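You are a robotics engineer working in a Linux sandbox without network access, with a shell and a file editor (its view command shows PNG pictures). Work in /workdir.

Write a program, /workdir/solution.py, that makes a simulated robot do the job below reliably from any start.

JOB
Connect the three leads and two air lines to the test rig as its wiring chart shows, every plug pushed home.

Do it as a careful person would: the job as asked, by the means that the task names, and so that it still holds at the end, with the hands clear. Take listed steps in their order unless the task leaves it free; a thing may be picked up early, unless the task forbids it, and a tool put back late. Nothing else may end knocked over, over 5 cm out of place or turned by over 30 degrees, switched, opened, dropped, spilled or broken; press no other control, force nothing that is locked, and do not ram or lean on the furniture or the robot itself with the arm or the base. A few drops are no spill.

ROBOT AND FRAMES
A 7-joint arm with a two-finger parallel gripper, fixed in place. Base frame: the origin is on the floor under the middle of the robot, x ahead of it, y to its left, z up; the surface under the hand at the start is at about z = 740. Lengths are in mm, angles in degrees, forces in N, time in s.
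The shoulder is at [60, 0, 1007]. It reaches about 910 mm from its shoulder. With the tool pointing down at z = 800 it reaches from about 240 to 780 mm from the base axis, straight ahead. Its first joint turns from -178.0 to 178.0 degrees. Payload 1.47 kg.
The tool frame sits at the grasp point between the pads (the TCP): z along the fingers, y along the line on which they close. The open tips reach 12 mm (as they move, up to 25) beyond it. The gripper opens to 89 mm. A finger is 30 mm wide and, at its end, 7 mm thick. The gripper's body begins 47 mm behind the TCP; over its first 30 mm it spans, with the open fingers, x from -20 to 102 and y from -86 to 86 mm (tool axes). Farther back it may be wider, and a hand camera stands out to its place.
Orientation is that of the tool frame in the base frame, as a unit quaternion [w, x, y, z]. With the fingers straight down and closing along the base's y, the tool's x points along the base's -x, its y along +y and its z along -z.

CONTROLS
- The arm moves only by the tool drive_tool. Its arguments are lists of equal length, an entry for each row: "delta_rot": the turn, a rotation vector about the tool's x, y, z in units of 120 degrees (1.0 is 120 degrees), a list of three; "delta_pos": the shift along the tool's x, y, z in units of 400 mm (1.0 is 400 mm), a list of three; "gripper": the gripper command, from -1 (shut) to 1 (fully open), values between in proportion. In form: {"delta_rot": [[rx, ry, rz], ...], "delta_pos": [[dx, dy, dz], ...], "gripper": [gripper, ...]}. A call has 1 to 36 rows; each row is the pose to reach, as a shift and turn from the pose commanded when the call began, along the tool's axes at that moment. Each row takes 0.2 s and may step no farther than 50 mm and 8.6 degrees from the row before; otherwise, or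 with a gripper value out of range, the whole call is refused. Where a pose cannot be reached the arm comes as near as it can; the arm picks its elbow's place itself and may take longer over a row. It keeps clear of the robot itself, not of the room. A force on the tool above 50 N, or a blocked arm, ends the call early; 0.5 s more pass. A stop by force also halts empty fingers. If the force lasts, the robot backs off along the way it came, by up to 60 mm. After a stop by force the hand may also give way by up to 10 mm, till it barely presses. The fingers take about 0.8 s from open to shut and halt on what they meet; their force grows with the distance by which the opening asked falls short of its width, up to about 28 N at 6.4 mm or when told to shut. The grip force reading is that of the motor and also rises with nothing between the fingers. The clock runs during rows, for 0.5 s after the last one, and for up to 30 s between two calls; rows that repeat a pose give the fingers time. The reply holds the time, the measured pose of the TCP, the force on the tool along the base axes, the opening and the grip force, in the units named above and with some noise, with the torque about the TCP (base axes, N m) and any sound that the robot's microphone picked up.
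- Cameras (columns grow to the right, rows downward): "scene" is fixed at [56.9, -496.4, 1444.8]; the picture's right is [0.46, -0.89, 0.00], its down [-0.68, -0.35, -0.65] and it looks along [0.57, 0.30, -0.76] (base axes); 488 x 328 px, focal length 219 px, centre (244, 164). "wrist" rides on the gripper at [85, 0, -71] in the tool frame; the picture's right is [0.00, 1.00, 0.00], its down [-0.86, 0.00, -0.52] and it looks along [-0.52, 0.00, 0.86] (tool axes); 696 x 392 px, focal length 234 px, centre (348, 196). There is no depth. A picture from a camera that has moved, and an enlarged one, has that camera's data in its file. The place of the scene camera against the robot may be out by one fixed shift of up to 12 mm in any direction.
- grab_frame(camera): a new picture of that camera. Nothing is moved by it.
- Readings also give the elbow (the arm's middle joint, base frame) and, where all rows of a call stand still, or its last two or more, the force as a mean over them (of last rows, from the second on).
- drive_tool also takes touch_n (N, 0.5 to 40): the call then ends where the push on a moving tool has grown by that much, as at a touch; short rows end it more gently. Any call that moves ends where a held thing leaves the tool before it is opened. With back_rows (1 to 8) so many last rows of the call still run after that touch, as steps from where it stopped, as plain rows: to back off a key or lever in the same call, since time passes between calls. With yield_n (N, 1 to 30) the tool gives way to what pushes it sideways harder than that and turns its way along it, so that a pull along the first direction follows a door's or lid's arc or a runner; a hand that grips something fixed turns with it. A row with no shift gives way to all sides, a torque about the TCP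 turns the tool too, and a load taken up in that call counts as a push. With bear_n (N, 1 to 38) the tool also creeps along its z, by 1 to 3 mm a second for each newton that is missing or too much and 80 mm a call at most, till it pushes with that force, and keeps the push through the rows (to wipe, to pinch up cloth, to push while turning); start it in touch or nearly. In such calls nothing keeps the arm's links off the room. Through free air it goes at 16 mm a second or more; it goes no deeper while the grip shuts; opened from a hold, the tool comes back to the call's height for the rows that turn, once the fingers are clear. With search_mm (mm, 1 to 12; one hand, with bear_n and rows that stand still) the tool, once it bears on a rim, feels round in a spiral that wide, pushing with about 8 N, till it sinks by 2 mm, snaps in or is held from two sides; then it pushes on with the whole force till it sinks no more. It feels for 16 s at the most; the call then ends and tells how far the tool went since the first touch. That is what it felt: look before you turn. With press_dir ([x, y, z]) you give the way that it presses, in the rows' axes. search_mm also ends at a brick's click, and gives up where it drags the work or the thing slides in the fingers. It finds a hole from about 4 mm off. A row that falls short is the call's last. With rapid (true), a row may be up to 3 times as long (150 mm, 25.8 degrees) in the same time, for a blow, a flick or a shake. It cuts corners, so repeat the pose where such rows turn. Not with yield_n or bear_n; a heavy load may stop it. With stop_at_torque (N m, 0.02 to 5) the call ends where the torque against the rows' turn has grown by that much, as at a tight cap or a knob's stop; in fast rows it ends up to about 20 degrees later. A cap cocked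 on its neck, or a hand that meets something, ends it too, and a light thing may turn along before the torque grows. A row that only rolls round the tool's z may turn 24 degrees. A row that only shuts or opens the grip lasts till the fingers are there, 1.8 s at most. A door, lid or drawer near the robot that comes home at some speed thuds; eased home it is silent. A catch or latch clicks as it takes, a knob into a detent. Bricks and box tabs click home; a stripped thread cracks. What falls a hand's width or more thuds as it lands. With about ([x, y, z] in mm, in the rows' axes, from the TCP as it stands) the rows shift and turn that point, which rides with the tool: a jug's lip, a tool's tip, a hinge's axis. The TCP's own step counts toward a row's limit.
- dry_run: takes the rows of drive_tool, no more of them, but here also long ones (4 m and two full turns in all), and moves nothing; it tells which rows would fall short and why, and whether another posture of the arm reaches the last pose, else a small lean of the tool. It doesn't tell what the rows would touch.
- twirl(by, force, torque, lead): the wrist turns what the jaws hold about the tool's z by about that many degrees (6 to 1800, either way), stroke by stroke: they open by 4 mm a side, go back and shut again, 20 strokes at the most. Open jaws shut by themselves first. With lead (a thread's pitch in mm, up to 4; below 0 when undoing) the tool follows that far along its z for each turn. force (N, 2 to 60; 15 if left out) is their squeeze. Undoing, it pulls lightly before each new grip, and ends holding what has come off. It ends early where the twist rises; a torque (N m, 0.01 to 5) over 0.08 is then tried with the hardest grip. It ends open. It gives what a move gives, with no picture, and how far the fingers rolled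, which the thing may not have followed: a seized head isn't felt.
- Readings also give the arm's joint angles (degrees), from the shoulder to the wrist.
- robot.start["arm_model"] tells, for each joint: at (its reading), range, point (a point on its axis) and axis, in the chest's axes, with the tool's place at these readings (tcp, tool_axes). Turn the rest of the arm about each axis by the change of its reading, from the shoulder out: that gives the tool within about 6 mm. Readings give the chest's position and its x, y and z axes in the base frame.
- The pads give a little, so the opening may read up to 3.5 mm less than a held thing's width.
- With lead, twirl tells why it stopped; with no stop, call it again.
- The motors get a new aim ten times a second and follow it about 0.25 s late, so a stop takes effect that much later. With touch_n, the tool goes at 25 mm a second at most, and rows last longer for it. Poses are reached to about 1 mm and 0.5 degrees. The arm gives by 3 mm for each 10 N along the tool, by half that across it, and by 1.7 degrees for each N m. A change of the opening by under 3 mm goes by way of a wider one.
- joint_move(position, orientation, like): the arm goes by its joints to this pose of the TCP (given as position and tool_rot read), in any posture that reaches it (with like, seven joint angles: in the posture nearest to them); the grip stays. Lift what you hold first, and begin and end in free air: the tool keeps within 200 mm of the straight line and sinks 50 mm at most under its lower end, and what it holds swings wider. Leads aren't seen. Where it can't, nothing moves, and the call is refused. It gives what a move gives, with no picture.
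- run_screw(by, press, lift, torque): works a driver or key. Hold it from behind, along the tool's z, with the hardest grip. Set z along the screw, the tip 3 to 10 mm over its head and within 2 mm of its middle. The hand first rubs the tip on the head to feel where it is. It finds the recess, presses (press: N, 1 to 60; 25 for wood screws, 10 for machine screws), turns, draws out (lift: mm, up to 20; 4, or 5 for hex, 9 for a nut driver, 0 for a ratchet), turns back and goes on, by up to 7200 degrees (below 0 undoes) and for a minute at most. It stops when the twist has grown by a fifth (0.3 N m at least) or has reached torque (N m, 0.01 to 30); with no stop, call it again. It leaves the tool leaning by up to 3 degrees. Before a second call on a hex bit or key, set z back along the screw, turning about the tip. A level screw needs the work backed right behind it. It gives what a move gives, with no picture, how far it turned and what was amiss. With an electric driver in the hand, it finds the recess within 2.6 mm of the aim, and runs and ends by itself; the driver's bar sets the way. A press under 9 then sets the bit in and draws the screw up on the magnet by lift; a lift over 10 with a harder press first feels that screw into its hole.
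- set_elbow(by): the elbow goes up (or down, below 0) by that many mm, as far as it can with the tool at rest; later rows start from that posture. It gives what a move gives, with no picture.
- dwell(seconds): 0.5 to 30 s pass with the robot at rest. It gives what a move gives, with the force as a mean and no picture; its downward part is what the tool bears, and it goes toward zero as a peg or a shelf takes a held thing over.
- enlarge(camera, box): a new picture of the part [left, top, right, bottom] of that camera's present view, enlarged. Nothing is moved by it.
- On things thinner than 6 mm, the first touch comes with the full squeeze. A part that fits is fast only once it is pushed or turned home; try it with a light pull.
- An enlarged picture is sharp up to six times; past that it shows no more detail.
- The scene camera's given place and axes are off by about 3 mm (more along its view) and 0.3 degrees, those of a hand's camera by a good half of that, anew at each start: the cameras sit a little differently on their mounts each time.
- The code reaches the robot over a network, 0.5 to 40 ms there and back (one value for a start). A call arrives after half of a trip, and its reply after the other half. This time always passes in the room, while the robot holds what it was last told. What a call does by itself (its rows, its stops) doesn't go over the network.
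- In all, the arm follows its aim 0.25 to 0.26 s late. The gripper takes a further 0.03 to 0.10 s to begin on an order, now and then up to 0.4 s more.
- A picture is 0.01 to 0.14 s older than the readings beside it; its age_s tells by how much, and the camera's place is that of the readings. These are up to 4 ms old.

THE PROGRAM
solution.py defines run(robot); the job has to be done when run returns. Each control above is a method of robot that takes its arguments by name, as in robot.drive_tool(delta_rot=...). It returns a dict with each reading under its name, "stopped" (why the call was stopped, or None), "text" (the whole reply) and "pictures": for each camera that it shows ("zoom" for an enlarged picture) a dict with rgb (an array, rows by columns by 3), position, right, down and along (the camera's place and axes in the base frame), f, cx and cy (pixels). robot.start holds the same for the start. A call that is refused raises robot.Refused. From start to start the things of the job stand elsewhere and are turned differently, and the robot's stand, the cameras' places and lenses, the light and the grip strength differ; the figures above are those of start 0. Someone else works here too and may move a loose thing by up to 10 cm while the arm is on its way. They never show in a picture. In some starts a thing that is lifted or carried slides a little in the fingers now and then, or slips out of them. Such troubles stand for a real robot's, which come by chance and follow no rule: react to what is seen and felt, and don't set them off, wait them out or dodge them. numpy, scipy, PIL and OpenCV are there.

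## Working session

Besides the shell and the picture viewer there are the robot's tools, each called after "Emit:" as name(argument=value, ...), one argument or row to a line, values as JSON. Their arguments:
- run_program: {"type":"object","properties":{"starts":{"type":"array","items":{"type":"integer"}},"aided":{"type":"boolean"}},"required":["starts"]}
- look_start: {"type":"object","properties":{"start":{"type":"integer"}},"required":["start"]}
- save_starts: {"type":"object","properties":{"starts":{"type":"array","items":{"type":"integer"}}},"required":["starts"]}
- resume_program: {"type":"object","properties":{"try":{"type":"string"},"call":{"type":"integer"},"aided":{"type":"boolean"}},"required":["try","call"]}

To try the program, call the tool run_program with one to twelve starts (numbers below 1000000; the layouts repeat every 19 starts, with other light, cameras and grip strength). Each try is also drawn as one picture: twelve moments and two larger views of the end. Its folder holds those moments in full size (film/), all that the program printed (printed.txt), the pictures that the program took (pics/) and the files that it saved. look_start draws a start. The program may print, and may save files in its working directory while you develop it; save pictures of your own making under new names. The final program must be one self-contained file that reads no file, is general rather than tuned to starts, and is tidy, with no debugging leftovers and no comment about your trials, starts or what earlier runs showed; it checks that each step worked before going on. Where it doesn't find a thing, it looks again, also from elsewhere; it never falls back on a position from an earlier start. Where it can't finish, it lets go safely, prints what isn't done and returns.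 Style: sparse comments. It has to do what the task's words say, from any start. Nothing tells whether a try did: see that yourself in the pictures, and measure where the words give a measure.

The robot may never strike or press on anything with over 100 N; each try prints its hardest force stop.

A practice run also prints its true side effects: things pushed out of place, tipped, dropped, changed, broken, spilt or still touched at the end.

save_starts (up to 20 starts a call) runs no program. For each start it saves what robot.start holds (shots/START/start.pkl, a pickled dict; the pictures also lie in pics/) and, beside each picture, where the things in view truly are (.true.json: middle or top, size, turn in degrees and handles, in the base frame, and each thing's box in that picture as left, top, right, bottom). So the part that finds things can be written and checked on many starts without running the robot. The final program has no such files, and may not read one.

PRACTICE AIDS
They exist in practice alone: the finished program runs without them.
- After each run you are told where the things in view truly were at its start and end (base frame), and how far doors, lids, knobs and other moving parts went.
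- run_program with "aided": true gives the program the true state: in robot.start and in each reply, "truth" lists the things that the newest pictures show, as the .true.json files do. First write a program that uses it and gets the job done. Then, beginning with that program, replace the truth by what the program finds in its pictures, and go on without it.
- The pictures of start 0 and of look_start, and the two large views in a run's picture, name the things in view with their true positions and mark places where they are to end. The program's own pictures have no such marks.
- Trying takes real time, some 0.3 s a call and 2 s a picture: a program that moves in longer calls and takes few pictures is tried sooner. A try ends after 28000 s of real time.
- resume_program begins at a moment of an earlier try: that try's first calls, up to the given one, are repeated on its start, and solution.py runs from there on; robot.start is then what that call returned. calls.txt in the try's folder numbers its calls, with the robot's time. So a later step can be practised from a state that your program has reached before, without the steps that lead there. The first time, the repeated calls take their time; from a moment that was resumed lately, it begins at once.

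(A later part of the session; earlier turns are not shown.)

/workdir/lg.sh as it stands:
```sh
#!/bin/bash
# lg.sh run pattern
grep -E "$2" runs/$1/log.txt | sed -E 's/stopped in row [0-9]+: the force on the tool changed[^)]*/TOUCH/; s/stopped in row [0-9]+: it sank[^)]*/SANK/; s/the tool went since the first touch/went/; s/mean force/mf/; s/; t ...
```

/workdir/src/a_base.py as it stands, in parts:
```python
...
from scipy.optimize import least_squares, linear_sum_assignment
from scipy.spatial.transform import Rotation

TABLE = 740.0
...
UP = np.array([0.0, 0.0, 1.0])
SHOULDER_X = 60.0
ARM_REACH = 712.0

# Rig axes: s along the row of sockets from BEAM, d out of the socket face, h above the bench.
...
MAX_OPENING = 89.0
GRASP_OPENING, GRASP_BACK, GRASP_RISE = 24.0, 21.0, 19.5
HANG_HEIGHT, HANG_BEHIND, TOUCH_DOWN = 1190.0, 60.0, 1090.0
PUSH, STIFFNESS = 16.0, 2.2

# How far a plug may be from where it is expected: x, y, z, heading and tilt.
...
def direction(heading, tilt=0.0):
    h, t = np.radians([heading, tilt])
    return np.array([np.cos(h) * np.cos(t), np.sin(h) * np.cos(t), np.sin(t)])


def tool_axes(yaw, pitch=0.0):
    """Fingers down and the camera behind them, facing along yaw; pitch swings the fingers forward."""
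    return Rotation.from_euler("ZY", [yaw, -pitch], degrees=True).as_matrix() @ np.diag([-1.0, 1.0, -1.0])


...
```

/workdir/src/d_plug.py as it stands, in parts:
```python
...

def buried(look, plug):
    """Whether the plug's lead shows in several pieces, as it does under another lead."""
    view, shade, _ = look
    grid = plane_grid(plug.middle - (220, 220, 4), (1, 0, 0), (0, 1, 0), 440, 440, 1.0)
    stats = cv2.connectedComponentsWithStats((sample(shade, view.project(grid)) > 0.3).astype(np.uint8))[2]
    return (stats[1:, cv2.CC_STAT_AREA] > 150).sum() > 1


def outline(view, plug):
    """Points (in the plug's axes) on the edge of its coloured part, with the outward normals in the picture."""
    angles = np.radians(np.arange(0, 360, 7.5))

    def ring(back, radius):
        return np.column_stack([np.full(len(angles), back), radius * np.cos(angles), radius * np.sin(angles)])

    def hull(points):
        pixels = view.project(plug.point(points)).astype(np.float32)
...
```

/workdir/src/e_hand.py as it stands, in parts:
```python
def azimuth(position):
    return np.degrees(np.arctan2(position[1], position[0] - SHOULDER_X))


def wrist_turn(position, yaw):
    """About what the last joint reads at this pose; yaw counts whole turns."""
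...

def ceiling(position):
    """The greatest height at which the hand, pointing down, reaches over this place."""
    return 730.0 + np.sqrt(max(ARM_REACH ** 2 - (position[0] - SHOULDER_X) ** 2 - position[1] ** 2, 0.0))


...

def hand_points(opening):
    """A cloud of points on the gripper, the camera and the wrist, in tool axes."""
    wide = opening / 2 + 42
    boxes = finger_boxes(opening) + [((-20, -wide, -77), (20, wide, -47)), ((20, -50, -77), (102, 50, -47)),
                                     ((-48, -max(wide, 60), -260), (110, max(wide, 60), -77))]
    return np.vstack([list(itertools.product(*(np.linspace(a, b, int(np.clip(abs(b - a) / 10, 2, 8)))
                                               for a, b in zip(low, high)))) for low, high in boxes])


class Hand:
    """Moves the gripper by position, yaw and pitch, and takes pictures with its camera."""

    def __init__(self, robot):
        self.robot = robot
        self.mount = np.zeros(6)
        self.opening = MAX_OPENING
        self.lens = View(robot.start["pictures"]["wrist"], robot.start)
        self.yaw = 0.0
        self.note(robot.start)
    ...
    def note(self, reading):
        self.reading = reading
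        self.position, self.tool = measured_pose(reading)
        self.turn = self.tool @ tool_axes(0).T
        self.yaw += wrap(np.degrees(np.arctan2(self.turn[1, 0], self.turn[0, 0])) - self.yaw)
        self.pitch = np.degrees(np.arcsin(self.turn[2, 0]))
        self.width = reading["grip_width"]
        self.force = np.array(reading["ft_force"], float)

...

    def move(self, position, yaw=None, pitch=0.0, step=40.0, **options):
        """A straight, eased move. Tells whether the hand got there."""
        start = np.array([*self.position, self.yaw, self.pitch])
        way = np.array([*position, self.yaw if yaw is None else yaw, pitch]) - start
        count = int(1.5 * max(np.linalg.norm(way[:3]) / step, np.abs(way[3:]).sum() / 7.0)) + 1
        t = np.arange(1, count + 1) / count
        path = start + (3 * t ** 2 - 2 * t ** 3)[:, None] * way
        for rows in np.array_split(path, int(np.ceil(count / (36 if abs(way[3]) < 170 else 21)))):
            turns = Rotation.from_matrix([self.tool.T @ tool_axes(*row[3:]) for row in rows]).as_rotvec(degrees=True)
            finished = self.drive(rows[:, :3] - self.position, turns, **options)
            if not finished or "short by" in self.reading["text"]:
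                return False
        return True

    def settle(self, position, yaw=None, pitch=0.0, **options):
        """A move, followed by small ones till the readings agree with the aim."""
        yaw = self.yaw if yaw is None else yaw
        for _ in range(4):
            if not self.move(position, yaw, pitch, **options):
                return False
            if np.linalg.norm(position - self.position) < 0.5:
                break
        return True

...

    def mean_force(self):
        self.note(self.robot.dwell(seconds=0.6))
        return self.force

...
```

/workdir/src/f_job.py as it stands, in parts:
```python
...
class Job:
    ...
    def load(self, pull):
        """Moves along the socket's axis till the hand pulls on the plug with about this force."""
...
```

```bash
cd /workdir && ls shots | head -30; python - <<'E'
import pickle,glob,numpy as np
for f in sorted(glob.glob('shots/*/start.pkl')):
    s=pickle.load(open(f,'rb')); print(f[6:-10],s['chest position'],s['position'],s['pictures']['scene']['position'],round(s['pictures']['wrist']['f']))
print([ (j['range']) for j in s['arm_model']['joints']] if isinstance(s['arm_model'],dict) and 'joints' in s['arm_model'] else s['arm_model'])
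E
./lg.sh 011_start2 'held|home|pull|socket' 210 | head -50
```

```text
0
1
10
11
12
13
14
15
16
17
18
2
3
4
5
6
7
8
9
0 [-0.1, -0.1, 1007.0] [363.1, -354.5, 1055.7] [  56.9 -496.4 1444.8] 234
1 [0.1, -0.0, 1007.0] [380.5, -92.2, 1076.4] [ 227.5  496.5 1445.2] 234
10 [0.1, 0.0, 1007.1] [426.5, 321.1, 1064.3] [  58.9  496.9 1286.6] 234
11 [-0.1, 0.1, 1006.9] [464.3, 39.2, 986.8] [ 221.6  493.6 1444. ] 234
12 [0.1, 0.0, 1006.9] [451.6, -146.3, 1076.3] [ 225.1  641.8 1286.8] 234
13 [0.0, 0.2, 1006.9] [442.6, -136.0, 1018.5] [  59.7 -495.6 1288.6] 234
14 [0.0, 0.0, 1006.9] [463.5, 62.5, 1064.4] [ 223.5 -492.5 1285.4] 234
15 [0.1, 0.1, 1006.8] [458.0, -67.6, 980.9] [ 220.5  491.3 1285.8] 234
16 [-0.1, 0.2, 1007.0] [458.5, -65.3, 1020.2] [ 398.5  641.1 1286. ] 234
17 [-0.1, -0.1, 1007.0] [302.5, 382.0, 1020.8] [ 403.6  643.2 1444.8] 234
18 [-0.1, -0.1, 1006.9] [380.3, 263.7, 1084.7] [  56.3  645.3 1444.9] 234
2 [-0.1, 0.0, 1007.0] [418.9, -197.0, 1056.2] [ 403.2  493.5 1444.5] 234
3 [-0.1, -0.2, 1006.9] [424.6, 186.5, 1021.5] [  54.9  494.7 1444.4] 234
4 [0.0, -0.1, 1007.1] [448.4, -115.2, 1015.8] [  58.8  494.2 1288.2] 234
5 [0.0, -0.0, 1006.9] [459.0, -60.5, 1080.5] [ 406.5  494.2 1285.8] 234
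6 [-0.1, -0.2, 1007.2] [461.0, 269.3, 1002.5] [  58.1 -496.5 1445.9] 234
7 [0.1, -0.0, 1006.9] [301.7, 209.4, 979.1] [ 401.8 -493.6 1284. ] 234
8 [-0.0, -0.0, 1007.1] [418.3, 197.5, 1056.8] [ 406.1 -495.1 1444.9] 234
9 [0.1, 0.1, 1006.9] [288.3, -250.7, 993.7] [ 223.8  492.2 1285.7] 234
{'at': [-47.1, -26.56, -0.51, 137.83, -0.25, 68.74, 132.53], 'range': [[-175.0, 175.0], [-116.0, 118.0], [-175.0, 175.0], [-3.0, 181.0], [-175.0, 175.0], [-95.0, 178.0], [-175.0, 175.0]], 'point': [[60.0, 0.0, 0.0], [60.0, 0.0, 0.0], [-29.2, 96.0, 262.1], [2.4, 61.3, 285.6], [237.0, -194.9, 233.5], [237.0, -194.9, 233.5], [288.3, -250.9, 136.5]], 'axis': [[0.0, 0.0, 1.0], [0.7325, 0.6807, 0.0], [-0.3044, 0.3275, 0.8945], [0.7379, 0.6749, 0.004], [0.63, -0.6867, -0.3627], [0.7369, 0.676, 0.0], [-0.0001, 0.0001, -1.0]], 'slides': [False, False, False, False, False, False, False], 'tcp': [288.3, -250.8, -13.3], 'tool_axes': [[-1.0, -0.0001, 0.0001], [-0.0001, 1.0, 0.0001], [-0.0001, 0.0001, -1.0]]}
 36 held [-2.9 0.1 2.4] [ 0.3 -0.7] 0.82 (TRUE [-1.1 0. -0.1] 0.07 90) 13.90
 49 held [ 0.4 -1.2 -1.1] [-0.1 -0.4] 0.80 (TRUE [-0.6 0.3 0.6] -0.34 90) 13.90
 53 home -1.65 [-17.2 -1.4 8.7] (mf: [-13.27, -0.94, 7.38] heard: snap)
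 61 pull 3.10 -1.63 True (mf: [2.99, 2.52, -3.15])
 68 socket BEAM [ 0.1 -0.8 0. ] [ 0.5 -0.2] 0.89 (TRUE [ 0.3 0.5 -0.1] 0.01 90)
 81 held [ 1.3 -0.3 0.2] [0.5 6.1] 0.94 (TRUE [-1. 0.3 -0.1] -179.70 90) 13.80
 89 held [ 0.9 -0.9 -1.7] [-0. 1.] 0.94 (TRUE [-1. 0.3 -0.2] -179.88 90) 13.80
 97 home -1.62 [-1. -0.5 0.5] (mf: [-6.59, 0.19, 1.84] went: [6.5, -0.6, 0.7] heard: snap SANK)
103 pull 2.90 -1.52 True (mf: [2.83, -0.38, -1.73])
115 socket HUB 2 [ 0.3 -0.7 -0. ] [ 0. -0.1] 1.00 (TRUE [ 0.3 0.5 -0.1] -179.99 90)
131 held [-0.3 -0.1 -0.1] [ 0.3 -1. ] 0.89 (TRUE [-1.3 -0.4 0.3] 0.40 90) 14.00
144 held [ 0. -0.8 -1.3] [-0.6 0. ] 0.89 (TRUE [-1.8 0.6 0.1] -0.11 88) 14.00
147 home -1.63 [-17.3 -0.9 6.9] (mf: [-13.14, -0.76, 6.46] heard: snap)
151 pull 2.60 -1.72 True (mf: [2.65, 1.11, -1.07])
158 socket HUB 1 [ 0.3 -0.7 0.1] [ 0.2 -0.3] 1.00 (TRUE [ 0.3 0.5 -0.1] 1.01 89)
172 held [ 1.4 -0.7 -1.6] [-0.4 0.1] 0.98 (TRUE [-1. 0.1 -0.1] -0.59 90) 13.40
179 held [ 0.3 -0.7 -1.3] [-0.3 -0.1] 0.98 (TRUE [-0.5 0.4 0.2] -0.46 90) 14.00
185 home -0.90 [-14.7 0.1 5.2] (mf: [-12.88, 0.05, 5.27] heard: snap)
191 pull 3.30 -0.88 True (mf: [2.81, 1.41, -0.43])
198 socket PROBE [-0. -0.6 0. ] [ 0.5 -0.1] 1.00 (TRUE [ 0.4 0.5 -0.1] 0.01 90)
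237 held [-1.7 -2.1 0.4] [-0.8 -0.7] 0.83 (TRUE [-1.6 -1.1 -0.1] -0.41 90) 14.90
239 TROUBLE the lead was held back (heard: thud stops so far: 1, the hardest at 77 N stopped in row 8: the force on the tool passed its limit at 77 N (the readings are from after the stop))
257 held [-0.1 -0.2 -1.3] [-0.3 -3.5] 0.95 (TRUE [-1.1 -0.6 -0.1] 0.01 90) 13.50
269 held [ 2.7 -0.3 -2. ] [0.4 7.1] 0.84 (TRUE [-0.6 -0.5 0.2] 0.77 90) 13.50
275 home -1.57 [-14.8 2.4 6. ] (mf: [-12.75, 2.5, 5.44] heard: snap stops so far: 1, the hardest at 77 N)
284 pull 3.80 -1.55 True (mf: [3.57, 0.65, -2.61] stops so far: 1, the hardest at 77 N)
293 socket HUB 3 [ 0.4 -0.4 0. ] [-0.2 0. ] 1.00 (TRUE [ 0.3 0.5 -0.1] 0.01 90)
306 held [ 0.2 -0.1 -1.4] [-0.5 -5.4] 1.00 (TRUE [ 1.2 -0.1 -0.1] -0.40 90) 13.50
313 held [ 3.4 -0.6 -2.3] [0.3 1.7] 0.81 (TRUE [ 1. 0.3 -0.1] -0.23 90) 13.50
321 home 0.52 [-0.3 0.4 -0.6] (mf: [-6.5, 1.1, 1.68] went: [6.4, -0.5, 0.7] heard: snap stops so far: 1, the hardest at 77 N SANK)
325 pull 2.00 0.48 True (mf: [2.56, 1.06, -1.33] stops so far: 1, the hardest at 77 N)
337 socket GAUGE [-0.2 -0.2 0. ] [0.1 0. ] 1.00 (TRUE [ 0.3 0.5 -0.1] 0.01 89)
350 held [ 1.4 -0. -1.2] [0.1 0.4] 0.92 (TRUE [ 0.2 -0.5 -0.1] 0.09 90) 14.10
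360 held [ 3.9 -0.6 -2. ] [0.4 3.3] 0.97 (TRUE [ 0.4 -0.1 -0.1] -0.23 90) 14.10
364 home 0.47 [-15. 3.8 7.5] (mf: [-12.51, 2.86, 6.88] heard: snap stops so far: 1, the hardest at 77 N)
370 pull 2.70 0.57 True (mf: [3.14, 1.71, -1.53] stops so far: 1, the hardest at 77 N)
377 socket VALVE A [ 0.3 -0.5 -0. ] [0.6 0.1] 1.00 (TRUE [ 0.4 0.5 -0.1] 1.01 90)
389 held [ 2. -0.7 -2.1] [ 0.1 -0.9] 0.93 (TRUE [-1. -0.2 -0.1] 0.13 90) 14.20
398 held [ 2.8 -0.7 -1.7] [0.2 4.9] 0.94 (TRUE [-0.6 -0.2 0.5] -0.34 90) 13.80
401 home -0.83 [-15.9 -0.1 7. ] (mf: [-13.34, 0.38, 5.61] heard: snap stops so far: 1, the hardest at 77 N)
405 pull 2.30 -0.67 True (mf: [3.2, -1.14, -1.76] stops so far: 1, the hardest at 77 N)
412 socket PUSHER OUT [ 0.2 -0.3 -0.1] [-0.3 0.1] 1.00 (TRUE [ 0.4 0.5 -0.1] 0.01 90)
430 held [ 2.2 0.5 -1.8] [-0.2 0.7] 0.82 (TRUE [ 0.8 0.2 -0.1] -0.30 90) 14.20
442 held [ 5.9 -0.8 -2.3] [0.4 8.9] 0.97 (TRUE [0.6 0.1 0.2] 0.34 90) 14.20
445 home 0.27 [-15.7 1.8 7.5] (mf: [-12.71, 1.78, 6.64] heard: snap stops so far: 1, the hardest at 77 N)
451 pull 2.30 0.24 True (mf: [2.53, 0.8, -0.83] stops so far: 1, the hardest at 77 N)
463 socket VALVE B [ 0.3 -0.5 -0.1] [ 0.3 -0. ] 0.94 (TRUE [ 0.4 0.5 -0.1] 0.01 90)
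474 held [ 2.1 -0.8 -1.3] [-0.4 1.5] 0.84 (TRUE [-0.8 -0.2 0.1] -177.16 95) 13.80
482 held [ 2.5 -1. -0.8] [-0.4 8.9] 0.98 (TRUE [-1.1 -0.2 0.3] -178.12 93) 13.80
488 home -0.20 [-15.9 4.9 5. ] (mf: [-13.01, 3.86, 4.43] heard: snap stops so far: 1, the hardest at 77 N)
```

```bash
cd /workdir && cp -r src src_old1 && python - <<'E'
import re
p='src/a_base.py'; s=open(p).read()
s=s.replace('''from scipy.spatial.transform import Rotation
''','''from scipy.sparse.csgraph import dijkstra
from scipy.spatial import cKDTree
from scipy.spatial.transform import Rotation
''')
s=s.replace('''SHOULDER_X = 60.0
ARM_REACH = 712.0
''','''SHOULDER = np.array([60.0, 0.0, 1007.0])
ARM_REACH, WRIST_LENGTH = 712.0, 277.0
''')
s=s.replace('''GRASP_OPENING, GRASP_BACK, GRASP_RISE = 24.0, 21.0, 19.5
HANG_HEIGHT, HANG_BEHIND, TOUCH_DOWN = 1190.0, 60.0, 1090.0
PUSH, STIFFNESS = 16.0, 2.2
''','''GRASP_OPENING, GRASP_BACK, GRASP_RISE, LEAN = 24.0, 21.0, 19.5, 6.0
HANG_HEIGHT, HANG_BEHIND, TOUCH_DOWN = 450.0, 60.0, 350.0
CABLE_LENGTH = 270.0
PUSH, SNAG, STIFFNESS = 16.0, 5.0, 2.2
''')
s=s.replace('''def tool_axes(yaw, pitch=0.0):
    """Fingers down and the camera behind them, facing along yaw; pitch swings the fingers forward."""
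    return Rotation.from_euler("ZY", [yaw, -pitch], degrees=True).as_matrix() @ np.diag([-1.0, 1.0, -1.0])
''','''def tool_axes(yaw, pitch=0.0, roll=0.0):
    """Fingers down and the camera behind them, facing along yaw; pitch swings the fingers forward, roll to the left."""
    return Rotation.from_euler("ZYX", [yaw, -pitch, roll], degrees=True).as_matrix() @ np.diag([-1.0, 1.0, -1.0])
''')
open(p,'w').write(s)

p='src/d_plug.py'; s=open(p).read()
a=s.index('def buried('); b=s.index('def outline(')
s=s[:a]+s[b:]
open(p,'w').write(s)

p='src/e_hand.py'; s=open(p).read()
s=s.replace('position[0] - SHOULDER_X))\n\n\ndef wrist','position[0] - SHOULDER[0]))\n\n\ndef wrist')
a=s.index('def ceiling('); b=s.index('def hand_points(')
s=s[:a]+'''def spare_reach(position, *angles):
    """How much farther from the shoulder's axis the hand could be."""
    wrist = position - SHOULDER - WRIST_LENGTH * tool_axes(*angles or (0,))[:, 2]
    return np.sqrt(max(ARM_REACH ** 2 - wrist[2] ** 2, 0.0)) - np.linalg.norm(wrist[:2])


def pulled_in(position, *angles):
    """The position, moved toward the shoulder till it is within reach."""
    return position + min(spare_reach(position, *angles), 0.0) * direction(azimuth(position))


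'''+s[b:]
s=s.replace('''        self.pitch = np.degrees(np.arcsin(self.turn[2, 0]))
''','''        self.pitch, self.roll = np.degrees([np.arcsin(self.turn[2, 0]), np.arctan2(self.turn[2, 1], self.turn[2, 2])])
        self.pose = np.array([*self.position, self.yaw, self.pitch, self.roll])
''')
s=s.replace('''    def move(self, position, yaw=None, pitch=0.0, step=40.0, **options):
        """A straight, eased move. Tells whether the hand got there."""
        start = np.array([*self.position, self.yaw, self.pitch])
        way = np.array([*position, self.yaw if yaw is None else yaw, pitch]) - start
''','''    def move(self, position, yaw=None, pitch=0.0, roll=0.0, step=40.0, **options):
        """A straight, eased move. Tells whether the hand got there."""
        start = self.pose
        way = np.array([*position, self.yaw if yaw is None else yaw, pitch, roll]) - start
''')
s=s.replace('''    def settle(self, position, yaw=None, pitch=0.0, **options):
        """A move, followed by small ones till the readings agree with the aim."""
        yaw = self.yaw if yaw is None else yaw
        for _ in range(4):
            if not self.move(position, yaw, pitch, **options):
''','''    def settle(self, position, *angles, **options):
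        """A move, followed by small ones till the readings agree with the aim."""
        for _ in range(4):
            if not self.move(position, *angles, **options):
''')
s=s.replace('''    def mean_force(self):''','''    def heard(self, sound):
        return any(line.startswith("heard") and sound in line for line in self.reading["text"].splitlines())

    def mean_force(self):''')
s=s.replace('"""Moves the gripper by position, yaw and pitch, and','"""Moves the gripper by position, yaw, pitch and roll, and')
open(p,'w').write(s)
E
grep -n "heard" runs/011_start2/log.txt | head -3; python - <<'E'
import pickle
C=pickle.load(open('/workdir/runs/011_start2/calls.pkl','rb'))
print(C[52][2]['text']); print(C[52][2].keys())
E
```

```text
21: 53   home -1.65 [-17.2  -1.4   8.7] (mean force: [-13.27, -0.94, 7.38] heard: snap)
33: 97   home -1.62 [-1.  -0.5  0.5] (mean force: [-6.59, 0.19, 1.84] the tool went since the first touch: [6.5, -0.6, 0.7] heard: snap stopped in row 3: it sank and bears again, or is held from two sides; the commanded pose is now the measured one)
51:147   home -1.63 [-17.3  -0.9   6.9] (mean force: [-13.14, -0.76, 6.46] heard: snap)
t: 86.2
position: [489.0, 160.9, 796.1]
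tool_rot: [-0.011, -0.002, 1.0, -0.001]
ft_force: [-17.2, -1.4, 8.7]
mean force: [-13.27, -0.94, 7.38]
ft_torque: [-0.03, 0.01, 0.02]
grip_width: 13.9
finger_force: 27.7
joint angles: [47.3, 16.5, -26.8, 129.3, 12.8, 37.8, -169.0]
elbow: [163.7, 78.0, 1274.4]
joints allow a turn about the tool's z of: [360.0, -10.0]
chest position: [-0.6, -0.1, 1007.0]
chest axes: [[1.0, 0.0, 0.0005], [0.0, 1.0, 0.0001], [-0.0005, -0.0001, 1.0]]
heard: snap
dict_keys(['stopped', 'text', 't', 'position', 'tool_rot', 'ft_force', 'mean force', 'ft_torque', 'grip_width', 'finger_force', 'joint angles', 'elbow', "joints allow a turn about the tool's z of", 'chest position', 'chest axes', 'heard', 'truth', 'pictures'])
```

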